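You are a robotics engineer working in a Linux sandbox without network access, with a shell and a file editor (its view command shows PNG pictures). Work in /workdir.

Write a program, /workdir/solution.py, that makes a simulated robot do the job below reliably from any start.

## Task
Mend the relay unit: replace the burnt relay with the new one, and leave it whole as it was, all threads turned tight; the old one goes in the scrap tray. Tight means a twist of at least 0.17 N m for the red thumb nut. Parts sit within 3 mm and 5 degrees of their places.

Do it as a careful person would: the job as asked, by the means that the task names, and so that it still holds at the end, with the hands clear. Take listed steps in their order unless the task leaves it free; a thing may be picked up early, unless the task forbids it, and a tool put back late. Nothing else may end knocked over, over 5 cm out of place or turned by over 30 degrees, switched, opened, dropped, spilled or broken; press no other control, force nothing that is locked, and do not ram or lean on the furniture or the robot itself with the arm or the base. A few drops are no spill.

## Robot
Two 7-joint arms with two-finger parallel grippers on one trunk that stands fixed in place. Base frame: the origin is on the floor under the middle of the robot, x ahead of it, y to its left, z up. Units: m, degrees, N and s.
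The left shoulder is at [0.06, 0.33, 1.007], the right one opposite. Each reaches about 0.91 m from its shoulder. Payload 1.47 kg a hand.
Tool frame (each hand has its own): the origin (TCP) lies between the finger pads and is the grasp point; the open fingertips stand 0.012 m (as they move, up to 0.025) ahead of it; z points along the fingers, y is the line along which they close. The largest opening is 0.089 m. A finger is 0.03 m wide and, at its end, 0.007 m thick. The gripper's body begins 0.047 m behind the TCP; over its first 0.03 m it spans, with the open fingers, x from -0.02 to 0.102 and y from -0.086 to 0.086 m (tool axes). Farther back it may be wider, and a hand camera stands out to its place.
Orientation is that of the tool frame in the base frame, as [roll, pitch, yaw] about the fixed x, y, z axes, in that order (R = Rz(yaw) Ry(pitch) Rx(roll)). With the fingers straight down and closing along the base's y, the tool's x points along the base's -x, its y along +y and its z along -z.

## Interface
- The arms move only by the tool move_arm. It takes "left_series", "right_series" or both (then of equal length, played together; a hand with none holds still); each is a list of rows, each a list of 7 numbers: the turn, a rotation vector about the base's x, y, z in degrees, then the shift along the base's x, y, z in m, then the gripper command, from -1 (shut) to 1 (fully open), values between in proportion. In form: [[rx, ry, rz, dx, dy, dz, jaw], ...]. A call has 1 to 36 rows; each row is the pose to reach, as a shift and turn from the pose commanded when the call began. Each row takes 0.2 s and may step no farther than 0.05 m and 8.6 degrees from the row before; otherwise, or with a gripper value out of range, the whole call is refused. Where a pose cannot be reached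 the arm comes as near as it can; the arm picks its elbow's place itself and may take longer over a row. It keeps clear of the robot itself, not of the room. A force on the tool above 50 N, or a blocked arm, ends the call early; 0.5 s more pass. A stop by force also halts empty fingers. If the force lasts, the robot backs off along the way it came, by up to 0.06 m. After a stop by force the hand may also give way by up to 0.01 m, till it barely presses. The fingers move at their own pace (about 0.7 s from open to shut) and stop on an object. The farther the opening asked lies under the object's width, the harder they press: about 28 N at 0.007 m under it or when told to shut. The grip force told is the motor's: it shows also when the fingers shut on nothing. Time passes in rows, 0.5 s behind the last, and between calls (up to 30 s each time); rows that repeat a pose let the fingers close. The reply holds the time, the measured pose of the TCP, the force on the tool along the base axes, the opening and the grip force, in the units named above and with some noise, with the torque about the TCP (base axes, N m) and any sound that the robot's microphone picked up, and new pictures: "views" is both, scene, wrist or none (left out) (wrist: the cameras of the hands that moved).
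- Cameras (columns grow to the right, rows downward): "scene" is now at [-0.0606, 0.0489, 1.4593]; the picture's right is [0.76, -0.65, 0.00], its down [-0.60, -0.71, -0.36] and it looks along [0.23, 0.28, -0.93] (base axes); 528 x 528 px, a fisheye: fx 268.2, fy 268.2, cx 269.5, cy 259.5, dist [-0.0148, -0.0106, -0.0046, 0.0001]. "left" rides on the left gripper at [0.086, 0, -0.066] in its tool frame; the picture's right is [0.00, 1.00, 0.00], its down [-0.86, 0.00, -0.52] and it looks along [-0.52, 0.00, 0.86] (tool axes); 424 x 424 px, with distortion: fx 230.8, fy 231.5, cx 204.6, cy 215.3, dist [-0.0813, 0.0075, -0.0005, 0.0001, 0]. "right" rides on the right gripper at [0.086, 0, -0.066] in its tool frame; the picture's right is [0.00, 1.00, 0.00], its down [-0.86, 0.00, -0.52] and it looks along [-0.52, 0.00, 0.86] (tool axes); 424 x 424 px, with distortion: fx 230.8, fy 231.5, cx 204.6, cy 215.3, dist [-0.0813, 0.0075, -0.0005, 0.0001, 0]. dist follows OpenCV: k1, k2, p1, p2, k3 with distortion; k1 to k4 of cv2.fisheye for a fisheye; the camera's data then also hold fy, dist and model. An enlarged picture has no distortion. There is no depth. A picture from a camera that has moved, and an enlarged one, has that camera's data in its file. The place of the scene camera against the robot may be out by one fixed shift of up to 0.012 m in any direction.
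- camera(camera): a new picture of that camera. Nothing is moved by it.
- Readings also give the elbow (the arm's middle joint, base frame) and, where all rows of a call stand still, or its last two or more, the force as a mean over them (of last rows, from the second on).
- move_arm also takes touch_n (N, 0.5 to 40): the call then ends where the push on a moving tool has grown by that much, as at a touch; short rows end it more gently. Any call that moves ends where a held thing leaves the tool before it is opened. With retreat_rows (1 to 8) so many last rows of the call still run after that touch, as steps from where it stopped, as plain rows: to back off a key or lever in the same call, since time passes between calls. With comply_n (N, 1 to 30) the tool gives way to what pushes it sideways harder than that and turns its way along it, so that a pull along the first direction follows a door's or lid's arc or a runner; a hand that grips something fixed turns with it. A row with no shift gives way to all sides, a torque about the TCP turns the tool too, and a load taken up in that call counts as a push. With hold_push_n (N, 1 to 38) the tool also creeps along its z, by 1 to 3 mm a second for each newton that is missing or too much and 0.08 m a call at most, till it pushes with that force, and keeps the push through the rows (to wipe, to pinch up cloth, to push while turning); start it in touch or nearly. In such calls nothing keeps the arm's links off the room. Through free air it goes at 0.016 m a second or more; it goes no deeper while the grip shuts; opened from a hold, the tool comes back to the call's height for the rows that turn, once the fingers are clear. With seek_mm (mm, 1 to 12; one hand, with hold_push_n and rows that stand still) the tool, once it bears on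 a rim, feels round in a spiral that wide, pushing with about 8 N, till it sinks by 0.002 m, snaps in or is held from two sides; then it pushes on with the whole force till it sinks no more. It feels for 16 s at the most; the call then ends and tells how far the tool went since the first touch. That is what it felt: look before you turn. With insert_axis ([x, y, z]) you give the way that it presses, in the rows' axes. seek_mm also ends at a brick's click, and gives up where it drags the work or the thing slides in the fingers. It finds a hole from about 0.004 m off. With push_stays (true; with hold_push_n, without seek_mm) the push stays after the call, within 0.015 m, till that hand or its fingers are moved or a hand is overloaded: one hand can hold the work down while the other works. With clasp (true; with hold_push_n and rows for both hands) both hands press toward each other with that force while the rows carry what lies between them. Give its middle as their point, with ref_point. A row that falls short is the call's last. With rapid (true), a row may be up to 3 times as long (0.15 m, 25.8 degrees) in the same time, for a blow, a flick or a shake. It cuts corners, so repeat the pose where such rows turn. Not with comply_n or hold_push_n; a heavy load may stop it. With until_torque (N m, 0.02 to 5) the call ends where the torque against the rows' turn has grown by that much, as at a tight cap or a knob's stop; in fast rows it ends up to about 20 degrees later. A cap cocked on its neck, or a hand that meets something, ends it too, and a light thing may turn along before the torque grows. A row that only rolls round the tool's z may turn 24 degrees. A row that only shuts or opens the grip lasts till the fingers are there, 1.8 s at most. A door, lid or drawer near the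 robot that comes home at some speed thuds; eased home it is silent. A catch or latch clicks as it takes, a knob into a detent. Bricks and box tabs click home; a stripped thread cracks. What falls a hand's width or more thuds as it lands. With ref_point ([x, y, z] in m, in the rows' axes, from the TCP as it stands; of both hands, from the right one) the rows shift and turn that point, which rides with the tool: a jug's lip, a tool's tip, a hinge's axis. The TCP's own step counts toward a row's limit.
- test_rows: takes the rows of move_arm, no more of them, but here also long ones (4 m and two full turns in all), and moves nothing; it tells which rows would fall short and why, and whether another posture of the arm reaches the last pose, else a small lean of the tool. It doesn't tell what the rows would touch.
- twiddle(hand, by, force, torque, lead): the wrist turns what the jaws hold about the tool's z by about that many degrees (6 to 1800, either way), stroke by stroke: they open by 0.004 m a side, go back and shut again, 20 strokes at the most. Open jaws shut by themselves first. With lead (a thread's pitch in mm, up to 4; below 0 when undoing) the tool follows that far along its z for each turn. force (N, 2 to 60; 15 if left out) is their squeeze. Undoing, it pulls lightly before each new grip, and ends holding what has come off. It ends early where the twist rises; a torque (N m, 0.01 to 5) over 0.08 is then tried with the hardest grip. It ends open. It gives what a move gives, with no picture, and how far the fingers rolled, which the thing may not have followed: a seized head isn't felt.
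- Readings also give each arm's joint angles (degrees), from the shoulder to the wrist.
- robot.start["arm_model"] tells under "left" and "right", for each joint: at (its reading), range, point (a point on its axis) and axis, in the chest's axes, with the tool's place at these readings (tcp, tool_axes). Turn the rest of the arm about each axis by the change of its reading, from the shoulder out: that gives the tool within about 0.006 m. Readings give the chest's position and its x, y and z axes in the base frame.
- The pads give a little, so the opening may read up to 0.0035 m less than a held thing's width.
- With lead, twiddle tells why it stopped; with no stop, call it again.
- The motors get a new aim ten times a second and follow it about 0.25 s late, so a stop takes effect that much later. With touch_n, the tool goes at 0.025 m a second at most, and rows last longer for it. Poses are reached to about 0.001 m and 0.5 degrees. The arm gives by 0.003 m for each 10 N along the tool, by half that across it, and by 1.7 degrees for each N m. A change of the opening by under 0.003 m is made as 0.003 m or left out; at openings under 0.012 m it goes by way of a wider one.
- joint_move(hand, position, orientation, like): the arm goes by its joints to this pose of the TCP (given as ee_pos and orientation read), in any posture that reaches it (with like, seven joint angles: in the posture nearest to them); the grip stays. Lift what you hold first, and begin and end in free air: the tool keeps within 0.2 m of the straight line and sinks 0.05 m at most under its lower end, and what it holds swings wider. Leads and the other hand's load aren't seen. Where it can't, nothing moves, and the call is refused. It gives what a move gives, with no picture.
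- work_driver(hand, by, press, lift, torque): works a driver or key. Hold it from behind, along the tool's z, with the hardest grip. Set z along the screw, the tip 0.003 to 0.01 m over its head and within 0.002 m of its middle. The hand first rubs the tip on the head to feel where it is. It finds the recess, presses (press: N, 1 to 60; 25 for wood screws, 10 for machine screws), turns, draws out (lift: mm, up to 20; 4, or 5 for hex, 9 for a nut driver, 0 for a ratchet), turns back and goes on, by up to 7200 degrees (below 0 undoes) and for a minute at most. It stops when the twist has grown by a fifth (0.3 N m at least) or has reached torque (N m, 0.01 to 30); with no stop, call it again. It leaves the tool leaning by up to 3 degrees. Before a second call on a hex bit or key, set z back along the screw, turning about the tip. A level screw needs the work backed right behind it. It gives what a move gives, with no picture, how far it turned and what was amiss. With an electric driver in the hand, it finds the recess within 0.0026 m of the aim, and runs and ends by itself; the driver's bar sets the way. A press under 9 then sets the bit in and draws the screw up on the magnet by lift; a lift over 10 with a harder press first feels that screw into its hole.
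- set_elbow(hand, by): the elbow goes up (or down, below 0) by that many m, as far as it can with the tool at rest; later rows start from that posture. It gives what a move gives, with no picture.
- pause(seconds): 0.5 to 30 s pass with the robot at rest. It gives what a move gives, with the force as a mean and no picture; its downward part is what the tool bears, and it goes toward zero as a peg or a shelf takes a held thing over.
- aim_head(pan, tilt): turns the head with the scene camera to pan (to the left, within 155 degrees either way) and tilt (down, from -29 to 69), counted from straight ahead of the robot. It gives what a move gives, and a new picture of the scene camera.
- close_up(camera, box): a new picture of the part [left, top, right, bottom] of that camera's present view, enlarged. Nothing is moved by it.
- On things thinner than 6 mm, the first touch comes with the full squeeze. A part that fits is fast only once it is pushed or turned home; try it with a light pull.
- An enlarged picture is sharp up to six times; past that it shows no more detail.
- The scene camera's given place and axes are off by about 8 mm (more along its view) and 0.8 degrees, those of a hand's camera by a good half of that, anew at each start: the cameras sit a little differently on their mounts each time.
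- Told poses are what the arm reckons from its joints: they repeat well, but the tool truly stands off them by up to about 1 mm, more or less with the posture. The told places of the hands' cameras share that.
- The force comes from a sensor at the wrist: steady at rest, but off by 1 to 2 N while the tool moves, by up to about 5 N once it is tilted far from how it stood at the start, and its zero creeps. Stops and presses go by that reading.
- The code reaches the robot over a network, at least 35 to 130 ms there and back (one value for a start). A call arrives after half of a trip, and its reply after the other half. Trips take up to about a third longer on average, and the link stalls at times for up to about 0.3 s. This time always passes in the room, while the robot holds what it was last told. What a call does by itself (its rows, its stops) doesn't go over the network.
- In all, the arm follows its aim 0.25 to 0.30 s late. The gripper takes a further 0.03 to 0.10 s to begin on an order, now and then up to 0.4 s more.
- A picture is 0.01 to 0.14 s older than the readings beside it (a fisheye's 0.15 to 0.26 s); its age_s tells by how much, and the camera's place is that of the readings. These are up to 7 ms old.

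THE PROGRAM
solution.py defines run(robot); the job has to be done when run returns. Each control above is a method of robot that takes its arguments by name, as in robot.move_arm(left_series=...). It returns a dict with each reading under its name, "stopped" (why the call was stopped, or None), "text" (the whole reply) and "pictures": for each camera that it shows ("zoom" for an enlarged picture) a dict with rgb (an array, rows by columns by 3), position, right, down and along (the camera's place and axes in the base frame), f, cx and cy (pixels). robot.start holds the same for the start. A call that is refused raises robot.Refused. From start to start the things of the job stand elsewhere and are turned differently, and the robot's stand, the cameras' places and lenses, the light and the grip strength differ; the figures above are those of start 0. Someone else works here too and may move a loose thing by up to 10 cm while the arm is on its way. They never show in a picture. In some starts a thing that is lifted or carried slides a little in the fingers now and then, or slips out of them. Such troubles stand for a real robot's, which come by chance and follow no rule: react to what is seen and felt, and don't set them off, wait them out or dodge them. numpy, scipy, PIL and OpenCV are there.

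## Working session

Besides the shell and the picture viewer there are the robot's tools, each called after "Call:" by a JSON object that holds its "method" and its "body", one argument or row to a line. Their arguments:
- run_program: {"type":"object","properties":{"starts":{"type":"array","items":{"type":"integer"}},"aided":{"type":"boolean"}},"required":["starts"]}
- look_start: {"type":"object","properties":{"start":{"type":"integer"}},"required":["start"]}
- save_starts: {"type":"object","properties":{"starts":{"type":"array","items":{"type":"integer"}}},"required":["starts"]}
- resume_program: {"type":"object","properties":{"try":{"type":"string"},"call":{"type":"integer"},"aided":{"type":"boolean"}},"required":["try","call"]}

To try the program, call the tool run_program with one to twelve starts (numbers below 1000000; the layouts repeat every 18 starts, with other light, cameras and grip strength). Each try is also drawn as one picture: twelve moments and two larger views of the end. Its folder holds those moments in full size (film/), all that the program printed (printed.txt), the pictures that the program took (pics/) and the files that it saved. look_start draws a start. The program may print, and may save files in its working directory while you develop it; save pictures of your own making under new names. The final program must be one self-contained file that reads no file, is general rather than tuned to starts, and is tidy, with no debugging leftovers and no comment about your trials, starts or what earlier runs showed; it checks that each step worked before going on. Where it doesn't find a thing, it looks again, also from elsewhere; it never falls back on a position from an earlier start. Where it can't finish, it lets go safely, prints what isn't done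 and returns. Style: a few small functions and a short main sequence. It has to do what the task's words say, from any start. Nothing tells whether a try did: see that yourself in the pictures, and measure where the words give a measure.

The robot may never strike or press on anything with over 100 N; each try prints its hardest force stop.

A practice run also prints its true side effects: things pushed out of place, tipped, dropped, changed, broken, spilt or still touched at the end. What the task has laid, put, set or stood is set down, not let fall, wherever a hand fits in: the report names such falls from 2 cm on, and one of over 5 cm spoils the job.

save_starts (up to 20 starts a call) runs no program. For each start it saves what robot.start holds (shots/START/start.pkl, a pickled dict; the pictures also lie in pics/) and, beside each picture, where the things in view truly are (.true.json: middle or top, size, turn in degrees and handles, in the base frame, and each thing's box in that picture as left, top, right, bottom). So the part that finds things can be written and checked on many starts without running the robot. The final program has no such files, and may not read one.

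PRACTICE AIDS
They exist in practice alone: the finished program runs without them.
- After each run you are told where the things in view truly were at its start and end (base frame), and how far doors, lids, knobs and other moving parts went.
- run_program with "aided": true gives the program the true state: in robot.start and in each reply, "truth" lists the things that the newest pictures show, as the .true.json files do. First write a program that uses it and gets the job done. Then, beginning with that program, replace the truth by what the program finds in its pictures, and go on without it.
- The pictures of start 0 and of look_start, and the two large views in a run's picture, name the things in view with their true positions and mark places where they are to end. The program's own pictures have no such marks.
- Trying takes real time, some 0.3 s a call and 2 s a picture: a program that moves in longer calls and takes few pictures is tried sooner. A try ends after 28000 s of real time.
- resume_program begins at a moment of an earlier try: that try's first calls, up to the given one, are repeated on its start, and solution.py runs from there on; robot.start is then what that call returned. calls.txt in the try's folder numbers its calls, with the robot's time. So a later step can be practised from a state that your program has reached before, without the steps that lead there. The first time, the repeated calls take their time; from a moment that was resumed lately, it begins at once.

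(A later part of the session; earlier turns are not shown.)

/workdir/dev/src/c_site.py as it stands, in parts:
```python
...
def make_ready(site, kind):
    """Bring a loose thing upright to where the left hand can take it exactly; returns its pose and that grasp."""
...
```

Call:
{"method": "run_program", "body": {
  "starts": [3,9,15,5,8,11],
  "aided": true
}}

```text
start 3: the program ran to its end; ended at 695 s after 250 calls; force stops 0; side effects: none; picture: runs/008_start3/film.png
truly, at the start (base frame, m): clear relay cover middle [0.6, 0.15, 0.783], turned -90.0 degrees; relay middle [0.6, 0.192, 0.782], turned -90.0 degrees; relay middle [0.472, 0.165, 0.754], turned 90.0 degrees; relay middle [0.6, 0.108, 0.782], turned -90.0 degrees; red thumb nut middle [0.6, 0.217, 0.814], turned -90.0 degrees; red thumb nut middle [0.6, 0.083, 0.814], turned -90.0 degrees; burnt relay middle [0.6, 0.15, 0.782], turned -90.0 degrees; switcher scrap top [0.541, 0.373, 0.744], turned -72.0 degrees; scrap tray middle [0.541, 0.373, 0.751], turned -72.0 degrees; relay unit leaflet middle [0.816, 0.139, 0.873], turned -80.0 degrees; wing nut middle [0.702, -0.27, 0.784], turned -90.0 degrees
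truly, at the end (base frame, m): clear relay cover middle [0.45, 0.19, 0.764], turned -90.0 degrees; relay middle [0.6, 0.192, 0.782], turned -90.0 degrees; relay middle [0.6, 0.15, 0.782], turned -90.0 degrees; relay middle [0.6, 0.108, 0.782], turned -90.0 degrees; red thumb nut middle [0.5, 0.28, 0.747], turned 104.0 degrees; red thumb nut middle [0.55, 0.019, 0.747], turned 70.0 degrees; burnt relay middle [0.424, -0.047, 0.758], turned 115.0 degrees; switcher scrap top [0.541, 0.373, 0.744], turned -72.0 degrees; scrap tray middle [0.541, 0.373, 0.751], turned -72.0 degrees; wing nut middle [0.702, -0.27, 0.784], turned -90.0 degrees; steel parts dish middle [0.72, -0.27, 0.781], turned -90.0 degrees; nut middle [0.738, -0.25, 0.778], turned -80.0 degrees; nut middle [0.74, -0.29, 0.778], turned -50.0 degrees
truly, parts that move: top left desk drawer slides from 0 (shut) to 330 (open) mm: 0 at the start, 0 to 0 on the way, 0 at the end
t559.2 the new relay does not go in; looking again
t620.7 the new relay is no longer where it was; looking again
t670.9 the new relay is not to be seen; looking again
t680.9 the new relay is not to be seen; looking again
t690.9 the new relay is not to be seen; looking again
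t691.8 Not done: plug the new relay in; put the cover on; tighten the left nut; tighten the right nut
t695.0 calls 249 cpu 7

start 9: the program crashed; ended at 129 s after 76 calls; force stops 0; side effects: pressed on wallx- with the arm or base; picture: runs/008_start9/film.png
truly, at the start (base frame, m): clear relay cover middle [0.65, 0.1, 0.783], turned -90.0 degrees; relay middle [0.65, 0.142, 0.782], turned -90.0 degrees; relay middle [0.696, -0.029, 0.754], turned -169.0 degrees; relay middle [0.65, 0.058, 0.782], turned -90.0 degrees; red thumb nut middle [0.65, 0.167, 0.814], turned -90.0 degrees; red thumb nut middle [0.65, 0.033, 0.814], turned -90.0 degrees; burnt relay middle [0.65, 0.1, 0.782], turned -90.0 degrees; switcher scrap top [0.658, 0.286, 0.744], turned -165.0 degrees; scrap tray middle [0.658, 0.286, 0.751], turned -165.0 degrees; wing nut middle [0.752, -0.32, 0.784], turned -90.0 degrees
truly, at the end (base frame, m): clear relay cover middle [0.65, 0.1, 0.783], turned -90.0 degrees; relay middle [0.65, 0.142, 0.782], turned -90.0 degrees; relay middle [0.497, 0.025, 0.754], turned 115.0 degrees; relay middle [0.65, 0.058, 0.782], turned -90.0 degrees; red thumb nut middle [0.65, 0.167, 0.814], turned -90.0 degrees; red thumb nut middle [0.65, 0.033, 0.814], turned -90.0 degrees; burnt relay middle [0.65, 0.1, 0.782], turned -90.0 degrees; switcher scrap top [0.658, 0.286, 0.744], turned -165.0 degrees; scrap tray middle [0.658, 0.286, 0.751], turned -165.0 degrees; wing nut middle [0.752, -0.32, 0.784], turned -90.0 degrees
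t51.1 the left arm was stopped: stopped in row 13 (left hand): the arm was blocked (forearm on something outside); the commanded pose is now the measured one; looking again
t62.3 the left arm was stopped: stopped in row 12 (left hand): the arm was blocked (forearm on something outside); the commanded pose is now the measured one; looking again
t115.5 the fingers missed the new relay; looking again
t122.1 the left arm was stopped: stopped in row 13 (left hand): the arm was blocked (upper arm on something outside); the commanded pose is now the measured one; looking again
t124.9 the left arm was stopped: stopped in row 4 (left hand): the arm was blocked (upper arm on something outside); the commanded pose is now the measured one; looking again
t125.7 Not done: stand the new relay up; take the left nut off; take the right nut off; take the cover off; find the burnt relay; put the burnt relay in the scrap tray; plug the new relay in; put the cover on; tighten the left nut; tighten the right nut
Traceback (most recent call last):
  File "solution.py", line 1001, in run
    _run(p)
    ~~~~^^^
  File "solution.py", line 930, in run
    rest(left)
    ~~~~^^^^^^
  File "solution.py", line 499, in rest
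    arm.go([0.42, 0.27 * arm.sign, BENCH + 0.34], (arm.attitude[0], 0, 0))
    ~~~~~~^^^^^^^^^^^^^^^^^^^^^^^^^^^^^^^^^^^^^^^^^^^^^^^^^^^^^^^^^^^^^^^^
  File "solution.py", line 326, in go
    return self.follow([np.append(pos, self.attitude if attitude is None else attitude)], **options)
           ~~~~~~~~~~~^^^^^^^^^^^^^^^^^^^^^^^^^^^^^^^^^^^^^^^^^^^^^^^^^^^^^^^^^^^^^^^^^^^^^^^^^^^^^^
  File "solution.py", line 320, in follow
    raise Trouble(f'the {self.side} arm was stopped: {stopped}')
<run_path>.Trouble: the left arm was stopped: stopped in row 3 (left hand): the arm was blocked (upper arm on something outside); the commanded pose is now the measured one

start 15: the program ran to its end; ended at 1026 s after 370 calls; force stops 0; side effects: none; picture: runs/008_start15/film.png
truly, at the start (base frame, m): clear relay cover middle [0.65, 0.2, 0.783], turned -90.0 degrees; relay middle [0.65, 0.242, 0.782], turned -90.0 degrees; relay middle [0.517, 0.296, 0.754], turned -112.0 degrees; relay middle [0.65, 0.158, 0.782], turned -90.0 degrees; red thumb nut middle [0.65, 0.267, 0.814], turned -90.0 degrees; red thumb nut middle [0.65, 0.133, 0.814], turned -90.0 degrees; burnt relay middle [0.65, 0.2, 0.782], turned -90.0 degrees; switcher scrap top [0.702, 0.439, 0.744], turned -97.0 degrees; wing nut middle [0.752, -0.22, 0.784], turned -90.0 degrees
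truly, at the end (base frame, m): clear relay cover middle [0.651, 0.2, 0.783], turned -90.0 degrees; relay middle [0.65, 0.242, 0.782], turned -90.0 degrees; relay middle [0.65, 0.2, 0.782], turned -90.0 degrees; relay middle [0.65, 0.158, 0.782], turned -90.0 degrees; red thumb nut middle [0.602, 0.248, 0.752], turned -176.0 degrees; red thumb nut middle [0.65, 0.267, 0.814], turned 77.0 degrees; burnt relay middle [0.702, 0.438, 0.762], turned -90.0 degrees; switcher scrap top [0.702, 0.439, 0.744], turned -97.0 degrees
truly, parts that move: top left desk drawer slides from 0 (shut) to 330 (open) mm: 0 at the start, 0 to 0 on the way, 0 at the end
t606.4 the new relay is no longer where it was; looking again
t926.1 the nut slipped out of the fingers; looking again
t954.3 the fingers missed the nut; looking again
t986.3 the fingers missed the nut; looking again
t1005.1 the fingers met something over the nut; looking again
t1019.2 the fingers met something over the nut; looking again
t1022.1 Not done: tighten the right nut
t1025.5 calls 369 cpu 11

start 5: the program crashed; ended at 893 s after 321 calls; force stops 0; side effects: none; picture: runs/008_start5/film.png
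truly, at the start (base frame, m): clear relay cover middle [0.55, 0.1, 0.783], turned -90.0 degrees; relay middle [0.55, 0.142, 0.782], turned -90.0 degrees; relay middle [0.533, -0.056, 0.754], turned 43.0 degrees; relay middle [0.55, 0.058, 0.782], turned -90.0 degrees; red thumb nut middle [0.55, 0.167, 0.814], turned -90.0 degrees; red thumb nut middle [0.55, 0.033, 0.814], turned -90.0 degrees; burnt relay middle [0.55, 0.1, 0.782], turned -90.0 degrees; switcher scrap top [0.39, 0.091, 0.744], turned -15.0 degrees; scrap tray middle [0.39, 0.091, 0.751], turned -15.0 degrees; relay unit leaflet middle [0.788, 0.179, 0.873], turned -84.0 degrees; wing nut middle [0.652, -0.32, 0.784], turned -90.0 degrees; nut middle [0.688, -0.3, 0.778], turned -80.0 degrees; steel parts dish middle [0.67, -0.32, 0.781], turned -90.0 degrees
truly, at the end (base frame, m): clear relay cover middle [0.55, 0.1, 0.784], turned -90.0 degrees; relay middle [0.55, 0.142, 0.782], turned -90.0 degrees; relay middle [0.55, 0.1, 0.782], turned -90.0 degrees; relay middle [0.55, 0.058, 0.782], turned -90.0 degrees; red thumb nut middle [0.49, 0.229, 0.747], turned 105.0 degrees; red thumb nut middle [0.55, 0.167, 0.815], turned -100.0 degrees; burnt relay middle [0.391, 0.09, 0.762], turned -90.0 degrees; switcher scrap top [0.39, 0.091, 0.744], turned -15.0 degrees; scrap tray middle [0.39, 0.091, 0.751], turned -15.0 degrees; relay unit leaflet middle [0.788, 0.179, 0.873], turned -84.0 degrees; wing nut middle [0.652, -0.32, 0.784], turned -90.0 degrees; steel parts dish middle [0.67, -0.32, 0.781], turned -90.0 degrees; nut middle [0.688, -0.3, 0.778], turned -80.0 degrees; nut middle [0.69, -0.34, 0.778], turned -50.0 degrees
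truly, parts that move: top left desk drawer slides from 0 (shut) to 330 (open) mm: 0 at the start, 0 to 0 on the way, 0 at the end
t71.2 the new relay is no longer where it was; looking again
t80.3 the left arm was stopped: stopped in row 19 (left hand): the arm was blocked (forearm on something outside); the commanded pose is now the measured one; looking again
t799.0 the left arm was stopped: stopped in row 3 (left hand): the arm was blocked (forearm on something outside); the commanded pose is now the measured one; looking again
t801.3 the left arm was stopped: stopped in row 2 (left hand): the arm was blocked (forearm on something outside); the commanded pose is now the measured one
t817.7 the left arm was stopped: stopped in row 2 (left hand): the arm was blocked; the commanded pose is now the measured one; looking again
t851.1 the left arm was stopped: stopped in row 2 (left hand): the arm was blocked; the commanded pose is now the measured one; looking again
t870.3 the left arm was stopped: stopped in row 2 (left hand): the arm was blocked; the commanded pose is now the measured one; looking again
t887.8 the left arm was stopped: stopped in row 3 (left hand): the arm was blocked; the commanded pose is now the measured one; looking again
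t890.7 Not done: tighten the left nut; tighten the right nut
Traceback (most recent call last):
  File "solution.py", line 1001, in run
    _run(p)
    ~~~~^^^
  File "solution.py", line 930, in run
    rest(left)
    ~~~~^^^^^^
  File "solution.py", line 499, in rest
    arm.go([0.42, 0.27 * arm.sign, BENCH + 0.34], (arm.attitude[0], 0, 0))
    ~~~~~~^^^^^^^^^^^^^^^^^^^^^^^^^^^^^^^^^^^^^^^^^^^^^^^^^^^^^^^^^^^^^^^^
  File "solution.py", line 326, in go
    return self.follow([np.append(pos, self.attitude if attitude is None else attitude)], **options)
           ~~~~~~~~~~~^^^^^^^^^^^^^^^^^^^^^^^^^^^^^^^^^^^^^^^^^^^^^^^^^^^^^^^^^^^^^^^^^^^^^^^^^^^^^^
  File "solution.py", line 320, in follow
    raise Trouble(f'the {self.side} arm was stopped: {stopped}')
<run_path>.Trouble: the left arm was stopped: stopped in row 3 (left hand): the arm was blocked; the commanded pose is now the measured one

start 8: the program crashed; ended at 95 s after 54 calls; force stops 0; side effects: none; picture: runs/008_start8/film.png
truly, at the start (base frame, m): clear relay cover middle [0.6, 0.1, 0.783], turned -90.0 degrees; relay middle [0.6, 0.142, 0.782], turned -90.0 degrees; relay middle [0.754, -0.109, 0.754], turned -71.0 degrees; relay middle [0.6, 0.058, 0.782], turned -90.0 degrees; red thumb nut middle [0.6, 0.167, 0.814], turned -90.0 degrees; red thumb nut middle [0.6, 0.033, 0.814], turned -90.0 degrees; burnt relay middle [0.6, 0.1, 0.782], turned -90.0 degrees; switcher scrap top [0.578, 0.278, 0.744], turned -115.0 degrees; scrap tray middle [0.578, 0.278, 0.751], turned -115.0 degrees
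truly, at the end (base frame, m): clear relay cover middle [0.6, 0.1, 0.783], turned -90.0 degrees; relay middle [0.6, 0.142, 0.782], turned -90.0 degrees; relay middle [0.754, -0.109, 0.754], turned -71.0 degrees; relay middle [0.6, 0.058, 0.782], turned -90.0 degrees; red thumb nut middle [0.6, 0.167, 0.814], turned -90.0 degrees; red thumb nut middle [0.6, 0.033, 0.814], turned -90.0 degrees; burnt relay middle [0.6, 0.1, 0.782], turned -90.0 degrees; switcher scrap top [0.578, 0.278, 0.744], turned -115.0 degrees; scrap tray middle [0.578, 0.278, 0.751], turned -115.0 degrees; wing nut middle [0.702, -0.32, 0.784], turned -90.0 degrees; relay unit leaflet middle [0.835, 0.23, 0.873], turned -85.0 degrees; steel parts dish middle [0.72, -0.32, 0.781], turned -90.0 degrees; nut middle [0.738, -0.3, 0.778], turned -80.0 degrees; nut middle [0.74, -0.34, 0.778], turned -50.0 degrees
t51.1 the left arm was stopped: stopped in row 13 (left hand): the arm was blocked (forearm on something outside); the commanded pose is now the measured one; looking again
t64.3 the left arm was stopped: stopped in row 12 (left hand): the arm was blocked (forearm on something outside); the commanded pose is now the measured one; looking again
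t77.5 the left arm was stopped: stopped in row 12 (left hand): the arm was blocked (forearm on something outside); the commanded pose is now the measured one; looking again
t88.9 the left arm was stopped: stopped in row 11 (left hand): the arm was blocked (forearm on something outside); the commanded pose is now the measured one; looking again
t91.9 the left arm was stopped: stopped in row 4 (left hand): the arm was blocked; the commanded pose is now the measured one; looking again
t92.8 Not done: stand the new relay up; take the left nut off; take the right nut off; take the cover off; find the burnt relay; put the burnt relay in the scrap tray; plug the new relay in; put the cover on; tighten the left nut; tighten the right nut
Traceback (most recent call last):
  File "solution.py", line 1001, in run
    _run(p)
    ~~~~^^^
  File "solution.py", line 930, in run
    rest(left)
    ~~~~^^^^^^
  File "solution.py", line 499, in rest
    arm.go([0.42, 0.27 * arm.sign, BENCH + 0.34], (arm.attitude[0], 0, 0))
    ~~~~~~^^^^^^^^^^^^^^^^^^^^^^^^^^^^^^^^^^^^^^^^^^^^^^^^^^^^^^^^^^^^^^^^
  File "solution.py", line 326, in go
    return self.follow([np.append(pos, self.attitude if attitude is None else attitude)], **options)
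           ~~~~~~~~~~~^^^^^^^^^^^^^^^^^^^^^^^^^^^^^^^^^^^^^^^^^^^^^^^^^^^^^^^^^^^^^^^^^^^^^^^^^^^^^^
  File "solution.py", line 320, in follow
    raise Trouble(f'the {self.side} arm was stopped: {stopped}')
<run_path>.Trouble: the left arm was stopped: stopped in row 2 (left hand): the arm was blocked (forearm on something outside); the commanded pose is now the measured one

start 11: the program ran to its end; ended at 824 s after 311 calls; force stops 2, the hardest at 50 N; side effects: switcher relay2 on the floor; picture: runs/008_start11/film.png
truly, at the start (base frame, m): clear relay cover middle [0.65, 0.2, 0.783], turned -90.0 degrees; relay middle [0.65, 0.242, 0.782], turned -90.0 degrees; relay middle [0.739, 0.189, 0.754], turned -160.0 degrees; relay middle [0.65, 0.158, 0.782], turned -90.0 degrees; red thumb nut middle [0.65, 0.267, 0.814], turned -90.0 degrees; red thumb nut middle [0.65, 0.133, 0.814], turned -90.0 degrees; burnt relay middle [0.65, 0.2, 0.782], turned -90.0 degrees; switcher scrap top [0.608, 0.428, 0.744], turned -87.0 degrees; scrap tray middle [0.608, 0.428, 0.751], turned -87.0 degrees; wing nut middle [0.752, -0.22, 0.784], turned -90.0 degrees; steel parts dish middle [0.77, -0.22, 0.781], turned -90.0 degrees; nut middle [0.788, -0.2, 0.778], turned -80.0 degrees
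truly, at the end (base frame, m): clear relay cover middle [0.575, 0.186, 0.764], turned -96.0 degrees; relay middle [0.65, 0.242, 0.782], turned -90.0 degrees; relay middle [0.477, -0.041, 0.018], turned -148.0 degrees; relay middle [0.65, 0.158, 0.782], turned -90.0 degrees; red thumb nut middle [0.59, 0.331, 0.747], turned 104.0 degrees; burnt relay middle [0.53, 0.021, 0.758], turned -65.0 degrees; switcher scrap top [0.608, 0.428, 0.744], turned -87.0 degrees; scrap tray middle [0.608, 0.428, 0.751], turned -87.0 degrees; wing nut middle [0.752, -0.22, 0.784], turned -90.0 degrees
truly, parts that move: top left desk drawer slides from 0 (shut) to 330 (open) mm: 0 at the start, 0 to 0 on the way, 0 at the end
t625.2 the new relay does not go in; looking again
t630.0 the left arm was stopped: stopped in row 12 (left hand): the force on the tool passed its limit at 50 N (the readings are from after the stop); the commanded pose is now the measured one
t656.4 the new relay is no longer where it was; looking again
t662.7 the left arm was stopped: stopped in row 19 (left hand): the force on the tool passed its limit at 50 N (the readings are from after the stop); the commanded pose is now the measured one
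t666.5 the new relay slipped out of the fingers; looking again
t797.6 the new relay is not to be seen; looking again
t818.3 the new relay is not to be seen; looking again
t819.2 Not done: plug the new relay in; put the cover on; tighten the left nut; tighten the right nut
t823.8 calls 310 cpu 11
```

```bash
cd /workdir && cat > dev/lg.sh <<'E'
#!/bin/bash
# lg.sh dir t0 t1 [width]
awk -v a=$2 -v b=$3 '{ if ($2 ~ /^t[0-9]/) t=substr($2,2)+0; if (t>=a && t<=b) print }' /workdir/runs/$1/log.txt | sed -e "s/ TRUTH.*//" -e "s/ move_arm//" -e "s/'left_series': /L/; s/'right_series': /R/; s/; the commanded pose is now the measured one//; s/ close_up {}//; s/ (left hand)//; s/<make_ready.* {/ {/; s/'//g" | cut -c1-${4:-230}
E
chmod +x dev/lg.sh; dev/lg.sh 008_start3 0 125
```

```text
1 t3.8 go<rest {R10} [0.4202, -0.2697, 1.0802] [0.0, -0.1, 0.1] gap 0.0888 F[0.4, -0.5, 0.4] Tz 0.0
2 t6.2 go<unwind {L9} [0.4197, 0.1494, 1.0903] [0.0, -0.1, 0.2] gap 0.0888 F[0.0, 0.1, -0.1] Tz 0.0
3 t11.4 unwind joint_move {position: [0.42, 0.15, 1.0899999999999999], orientation: [180, 0, -90]} [0.4201, 0.1494, 1.0896] [90.2, 0.0, 0.2] gap 0.0888 F[0.0, 0.0, 0.0] Tz 0.0
4 t12.8 jaws<find_nuts<find_unit {L1} [0.42, 0.1494, 1.0898] [90.2, 0.0, 0.2] gap 0.0 F[-0.1, 0.2, -0.1] Tz 0.0
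5 t16.1 go<find_nuts<find_unit {L13} [0.4698, 0.1805, 1.0904] [-0.3, 0.1, -0.1] gap 0.0 F[-0.1, 0.0, 0.1] Tz 0.0
6 t16.1 look<find_nuts<find_unit
7 t16.1 look<sight_nut<find_unit
      # fit nut -> (P([0.6029, 0.2146, 0.8187],[0.0, 0.0, 0.0]),0.8776)
8 t16.1 look<sight_nut<find_unit
      # fit nut -> (P([0.6035, 0.0805, 0.8187],[0.0, 0.0, 0.0]),0.8782)
9 t19.0 travel<find_unit {L9} [0.61, 0.0798, 0.863] [-0.2, -0.1, 0.1] gap 0.0699 F[-0.2, 0.2, -0.3] Tz -0.01
10 t19.0 look<sight_nut<find_unit
      # fit nut -> (P([0.6007, 0.0808, 0.8182],[0.0, 0.0, 0.0]),0.8838)
11 t23.3 travel<find_unit {L18} [0.6104, 0.0798, 0.864] [130.4, 0.0, 0.0] gap 0.0699 F[-0.1, 0.3, 0.0] Tz 0.0
12 t23.3 look<sight_nut<find_unit
      # fit nut -> (P([0.6037, 0.0854, 0.8201],[0.0, 0.0, 0.0]),0.8913)
13 t24.8 travel<find_unit {L4} [0.6082, 0.216, 0.8646] [129.9, 0.1, -0.1] gap 0.0699 F[-0.2, -0.4, -0.1] Tz 0.0
14 t24.8 look<sight_nut<find_unit
      # fit nut -> (P([0.6031, 0.2201, 0.8191],[0.0, 0.0, 0.0]),0.8905)
15 t27.3 travel<find_unit {L9} [0.6096, 0.216, 0.8646] [64.8, -0.1, -0.2] gap 0.0699 F[-0.2, -0.1, 0.1] Tz 0.0
16 t27.3 look<sight_nut<find_unit
      # fit nut -> (P([0.6032, 0.2162, 0.8191],[0.0, 0.0, 0.0]),0.8822)
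17 t29.8 travel<find_unit {L9} [0.6088, 0.2169, 0.8632] [0.0, -0.2, 0.0] gap 0.0699 F[-0.1, -0.1, 0.0] Tz 0.0
18 t29.8 look<sight_nut<find_unit
      # fit nut -> (P([0.601, 0.2144, 0.8181],[0.0, 0.0, 0.0]),0.8774)
19 t33.1 travel<cover_top<find_unit {L13} [0.6101, 0.148, 0.8619] [90.5, 0.1, -0.1] gap 0.0 F[0.0, 0.1, 0.0] Tz -0.01
20 t35.1 go<feel<cover_top<find_unit {L7, touch_n: 2.5} [0.61, 0.1478, 0.8437] [90.6, 0.1, 0.0] gap 0.0 F[0.0, 0.1, 0.1] Tz 0.01
21 t38.6 go<feel<cover_top<find_unit {L25, touch_n: 2} [0.6102, 0.1474, 0.8313] [90.6, 0.1, 0.0] gap 0.0 F[-0.3, 0.0, 0.7] Tz 0.01 || stopped in row 15: the force on the tool changed by as much as was asked; the commanded pose now
22 t39.6 go<cover_top<find_unit {L1} [0.6092, 0.1481, 0.8509] [90.6, 0.1, 0.0] gap 0.0 F[0.0, 0.1, 0.0] Tz 0.0
      # cover_top  -> -0.0002
      # solve_mount  -> ([-0.0081, 0.0002, -0.0022, 0.0034, -0.0015, 0.0041],([0.6004, 0.2179, 0.8138],[0.6004, 0.0841, 0.8138]))
23 t42.9 travel<lookouts<find {L13} [0.4805, 0.2011, 1.0894] [-0.2, 0.0, 0.1] gap 0.0 F[-0.2, -0.2, -0.4] Tz 0.0
24 t42.9 look<lookouts<find<make_ready
25 t45.8 travel<inspect<find {L11} [0.474, 0.1588, 0.9011] [80.0, -0.1, -0.0] gap 0.0705 F[0.0, 0.0, 0.0] Tz 0.0
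26 t45.8 look<inspect<find<make_ready
      # resting_pose new relay -> (P([0.4723, 0.1606, 0.7538],[-89.0, 90.0, 0.0]),0.8499)
      # find new relay -> P([0.4723, 0.1606, 0.7538],[-89.0, 90.0, 0.0])
      # plan_grasp new relay -> G(left,[0.1, -7.4, 17.4],[91.0, -25.0, -0.0],0.046)
27 t47.9 travel<pick {L5} [0.4729, 0.1533, 0.8261] [90.9, -24.8, -0.3] gap 0.0464 F[0.0, 0.4, -0.1] Tz 0.0
28 t47.9 look<pick<make_ready
      # fit new relay -> (P([0.4723, 0.1606, 0.7538],[-89.0, 90.0, 0.0]),0.8847)
29 t48.8 go<pick {L1} [0.4722, 0.1533, 0.8058] [91.1, -25.2, 0.4] gap 0.0464 F[0.2, 0.4, 0.1] Tz 0.01
30 t51.2 go<pick {L9, touch_n: 4} [0.4717, 0.1532, 0.771] [90.9, -24.9, -0.2] gap 0.0464 F[0.1, 0.5, 0.2] Tz 0.01
31 t52.4 jaws<grip<pick {L1} [0.4716, 0.1533, 0.7711] [90.9, -24.8, -0.2] gap 0.0279 F[0.0, 0.5, 0.3] Tz 0.01
32 t53.6 go<feel<pick {L3, touch_n: 8} [0.4714, 0.1532, 0.779] [90.9, -24.8, -0.2] gap 0.0279 F[0.0, 0.4, -0.1] Tz 0.0
33 t57.5 travel<put {L16} [0.4632, 0.0865, 0.8016] [115.1, 65.0, -0.1] gap 0.0279 F[0.0, 0.2, -0.5] Tz -0.02
34 t59.3 go<feel<put {L6, touch_n: 4} [0.464, 0.0865, 0.7817] [114.9, 65.1, -0.2] gap 0.0279 F[0.0, 0.2, -0.1] Tz -0.01
35 t62.5 go<feel<put {L22, touch_n: 2.5} [0.4638, 0.0866, 0.771] [115.0, 65.1, -0.2] gap 0.0279 F[0.0, 0.4, 0.6] Tz 0.01 || stopped in row 13: the force on the tool changed by as much as was asked; the commanded pose now lies on t
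36 t63.5 jaws<release<put {L1} [0.4637, 0.0866, 0.771] [115.0, 65.1, -0.1] gap 0.042 F[-0.1, 0.0, 0.0] Tz 0.01
37 t64.5 go<release<put {L2} [0.4628, 0.0864, 0.8056] [115.0, 65.0, -0.1] gap 0.042 F[-0.3, 0.3, 0.1] Tz -0.01
38 t70.0 travel<lookouts<find {L25} [0.4811, 0.2014, 1.0893] [-0.3, -0.0, 0.0] gap 0.0 F[0.2, 0.0, -0.2] Tz 0.0
39 t70.0 look<lookouts<find<make_ready
40 t73.0 travel<inspect<find {L11} [0.4734, 0.0665, 0.9009] [80.3, -0.1, 0.3] gap 0.0699 F[-0.2, 0.0, 0.1] Tz 0.0
41 t73.0 look<inspect<find<make_ready
      # resting_pose new relay -> (P([0.4711, 0.0718, 0.7643],[-65.0, 0.0, 0.0]),0.8569)
      # find new relay -> P([0.4711, 0.0718, 0.7643],[-65.0, 0.0, 0.0])
      # plan_grasp new relay -> G(left,[0.0, 0.0, 17.5],[115.0, 0.0, -0.0],0.046)
42 t76.2 travel<lookouts<take_nut_off {L11} [0.4803, 0.2018, 1.0892] [-0.2, 0.0, -0.1] gap 0.0 F[-0.2, 0.3, -0.2] Tz 0.0
43 t76.2 look<lookouts<take_nut_off
44 t79.2 travel<nut_rise<take_nut_off {L11} [0.6007, 0.2171, 0.8642] [75.1, 0.1, -0.2] gap 0.038 F[-0.1, -0.2, 0.2] Tz 0.0
45 t79.2 look<nut_rise<take_nut_off
      # fit nut -> (P([0.6004, 0.2179, 0.8138],[0.0, 0.0, 0.0]),0.8510)
      # nut_rise  -> -0.0000
46 t81.4 go<twiddle<take_nut_off {L8, touch_n: 4} [0.5997, 0.2186, 0.8353] [75.0, 0.0, -0.2] gap 0.038 F[-0.1, 0.2, -0.1] Tz 0.0
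47 t82.2 go<settle<twiddle<take_nut_off {L1} [0.601, 0.2185, 0.8352] [75.0, -0.2, 0.4] gap 0.038 F[0.0, 0.0, -0.2] Tz 0.0
48 t83.0 go<settle<twiddle<take_nut_off {L1} [0.5995, 0.2177, 0.8349] [75.0, 0.0, -0.2] gap 0.038 F[-0.2, 0.1, -0.4] Tz 0.0
49 t83.8 go<settle<twiddle<take_nut_off {L1} [0.6011, 0.2181, 0.8354] [75.1, 0.3, 0.2] gap 0.038 F[-0.2, 0.1, -0.2] Tz 0.0
```

```bash
cd /workdir && dev/lg.sh 008_start3 125 400 260 | grep -v "settle<" 
```

```text
50 t150.9 twiddle<take_nut_off twiddle {force: 30, by: -1080, lead: -0.8} [0.5999, 0.2173, 0.8388] [-5.3, -0.4, 0.0] gap 0.038 F[-0.3, 0.0, 0.0] Tz 0.0 || fingers rolled: -1000.0 | strokes: 6
51 t155.4 travel<nut_rise<take_nut_off {L19} [0.6002, 0.2177, 0.8564] [-143.3, -0.1, -0.0] gap 0.038 F[-0.3, 0.2, 0.1] Tz 0.0
52 t159.8 travel<nut_rise<take_nut_off {L19} [0.5998, 0.2183, 0.8636] [75.1, -0.2, 0.1] gap 0.038 F[-0.7, 0.0, 0.0] Tz -0.01
53 t159.8 look<nut_rise<take_nut_off
      # fit nut -> (P([0.6004, 0.2179, 0.8162],[0.0, 0.0, 0.0]),0.8584)
      # nut_rise  -> 0.0024
54 t161.9 go<twiddle<take_nut_off {L7, touch_n: 4} [0.6008, 0.2172, 0.8377] [75.1, 0.0, -0.1] gap 0.038 F[-0.2, 0.0, 0.1] Tz 0.0
58 t230.9 twiddle<take_nut_off twiddle {force: 30, by: -1080, lead: -0.8} [0.5997, 0.2176, 0.8396] [-5.0, -0.2, -0.3] gap 0.0372 F[-0.1, 0.1, 0.0] Tz 0.0 || fingers rolled: -1000.0 | strokes: 6
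59 t235.3 travel<nut_rise<take_nut_off {L19} [0.6003, 0.2171, 0.857] [-143.2, 0.0, -0.3] gap 0.0372 F[0.0, 0.0, 0.2] Tz 0.0
60 t239.7 travel<nut_rise<take_nut_off {L19} [0.6004, 0.2187, 0.8635] [75.2, -0.2, 0.2] gap 0.0372 F[0.1, -0.1, -0.2] Tz 0.0
61 t239.7 look<nut_rise<take_nut_off
      # fit nut -> (P([0.6004, 0.2179, 0.8169],[0.0, 0.0, 0.0]),0.8213)
      # nut_rise  -> 0.0031
62 t241.8 go<twiddle<take_nut_off {L7, touch_n: 4} [0.6006, 0.2176, 0.8382] [74.8, 0.2, 0.1] gap 0.0372 F[-0.1, 0.0, 0.0] Tz 0.01
66 t254.2 twiddle<take_nut_off twiddle {force: 30, by: -1080, lead: -0.8} [0.6, 0.2176, 0.8449] [-5.2, 0.2, 0.0] gap 0.0244 F[-0.2, -0.1, -0.3] Tz 0.0 || fingers rolled: -280.0 | strokes: 2 | stopped: it has come off its thread and is still held
67 t254.9 jaws<grip<take_nut_off {L1} [0.5999, 0.2176, 0.8447] [-5.2, 0.2, 0.0] gap 0.0244 F[-0.1, 0.1, -0.3] Tz 0.0
68 t256.3 go<feel<take_nut_off {L4, touch_n: 5} [0.6, 0.2172, 0.8515] [-5.2, 0.2, 0.0] gap 0.0244 F[-0.2, 0.1, -0.3] Tz 0.0
69 t260.9 travel<put<take_nut_off {L20} [0.5486, 0.2502, 0.8432] [-150.2, 0.3, -0.1] gap 0.0244 F[-0.1, 0.0, -0.2] Tz 0.0
70 t265.3 travel<put<take_nut_off {L19} [0.4996, 0.2806, 0.7769] [74.8, -0.3, 0.1] gap 0.0244 F[-0.2, 0.1, -0.3] Tz 0.0
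71 t266.1 go<feel<put<take_nut_off {L1, touch_n: 4} [0.4997, 0.281, 0.7783] [74.9, -0.3, 0.1] gap 0.0244 F[-0.4, 0.0, -0.2] Tz 0.0
72 t269.3 go<feel<put<take_nut_off {L23, touch_n: 2.5} [0.4999, 0.2805, 0.7676] [74.9, -0.3, 0.1] gap 0.0244 F[-0.1, 0.0, 0.2] Tz 0.01 || stopped in row 13: the force on the tool changed by as much as was asked; the commanded pose now lies on the rows line, as
73 t270.3 jaws<release<put<take_nut_off {L1} [0.4998, 0.2805, 0.7675] [74.9, -0.3, 0.1] gap 0.0384 F[-0.2, 0.1, -0.1] Tz 0.01
74 t271.3 go<release<put<take_nut_off {L2} [0.5, 0.2808, 0.8022] [74.9, -0.3, 0.1] gap 0.0384 F[0.0, -0.1, -0.2] Tz 0.0
75 t274.1 travel<lookouts<take_nut_off {L11} [0.481, 0.201, 1.0898] [0.1, 0.1, 0.1] gap 0.0 F[0.1, 0.1, -0.5] Tz 0.0
76 t274.1 look<lookouts<take_nut_off
77 t277.1 travel<nut_rise<take_nut_off {L11} [0.5998, 0.0848, 0.8637] [75.1, 0.0, -0.0] gap 0.038 F[0.0, 0.8, -0.2] Tz 0.0
78 t277.1 look<nut_rise<take_nut_off
      # fit nut -> (P([0.6004, 0.0841, 0.8118],[0.0, 0.0, 0.0]),0.8140)
      # nut_rise  -> -0.0020
79 t279.3 go<twiddle<take_nut_off {L8, touch_n: 4} [0.6001, 0.0836, 0.8356] [74.9, -0.2, 0.0] gap 0.038 F[-0.1, 0.1, -0.1] Tz 0.01
83 t348.7 twiddle<take_nut_off twiddle {force: 30, by: -1080, lead: -0.8} [0.5999, 0.0836, 0.8385] [-24.9, -0.5, -0.5] gap 0.038 F[-0.3, 0.1, 0.0] Tz 0.0 || fingers rolled: -980.0 | strokes: 6
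84 t353.0 travel<nut_rise<take_nut_off {L18} [0.5999, 0.0834, 0.8569] [-152.9, -0.3, -0.4] gap 0.038 F[0.0, 0.1, -0.1] Tz -0.01
85 t357.2 travel<nut_rise<take_nut_off {L18} [0.6001, 0.084, 0.8634] [74.8, -0.1, 0.1] gap 0.038 F[-0.4, 0.2, -0.1] Tz 0.0
86 t357.2 look<nut_rise<take_nut_off
      # fit nut -> (P([0.6004, 0.0841, 0.8156],[0.0, 0.0, 0.0]),0.8523)
      # nut_rise  -> 0.0018
87 t359.3 go<twiddle<take_nut_off {L7, touch_n: 4} [0.6006, 0.0842, 0.837] [75.0, -0.1, 0.1] gap 0.038 F[0.0, 0.0, 0.0] Tz 0.0
```

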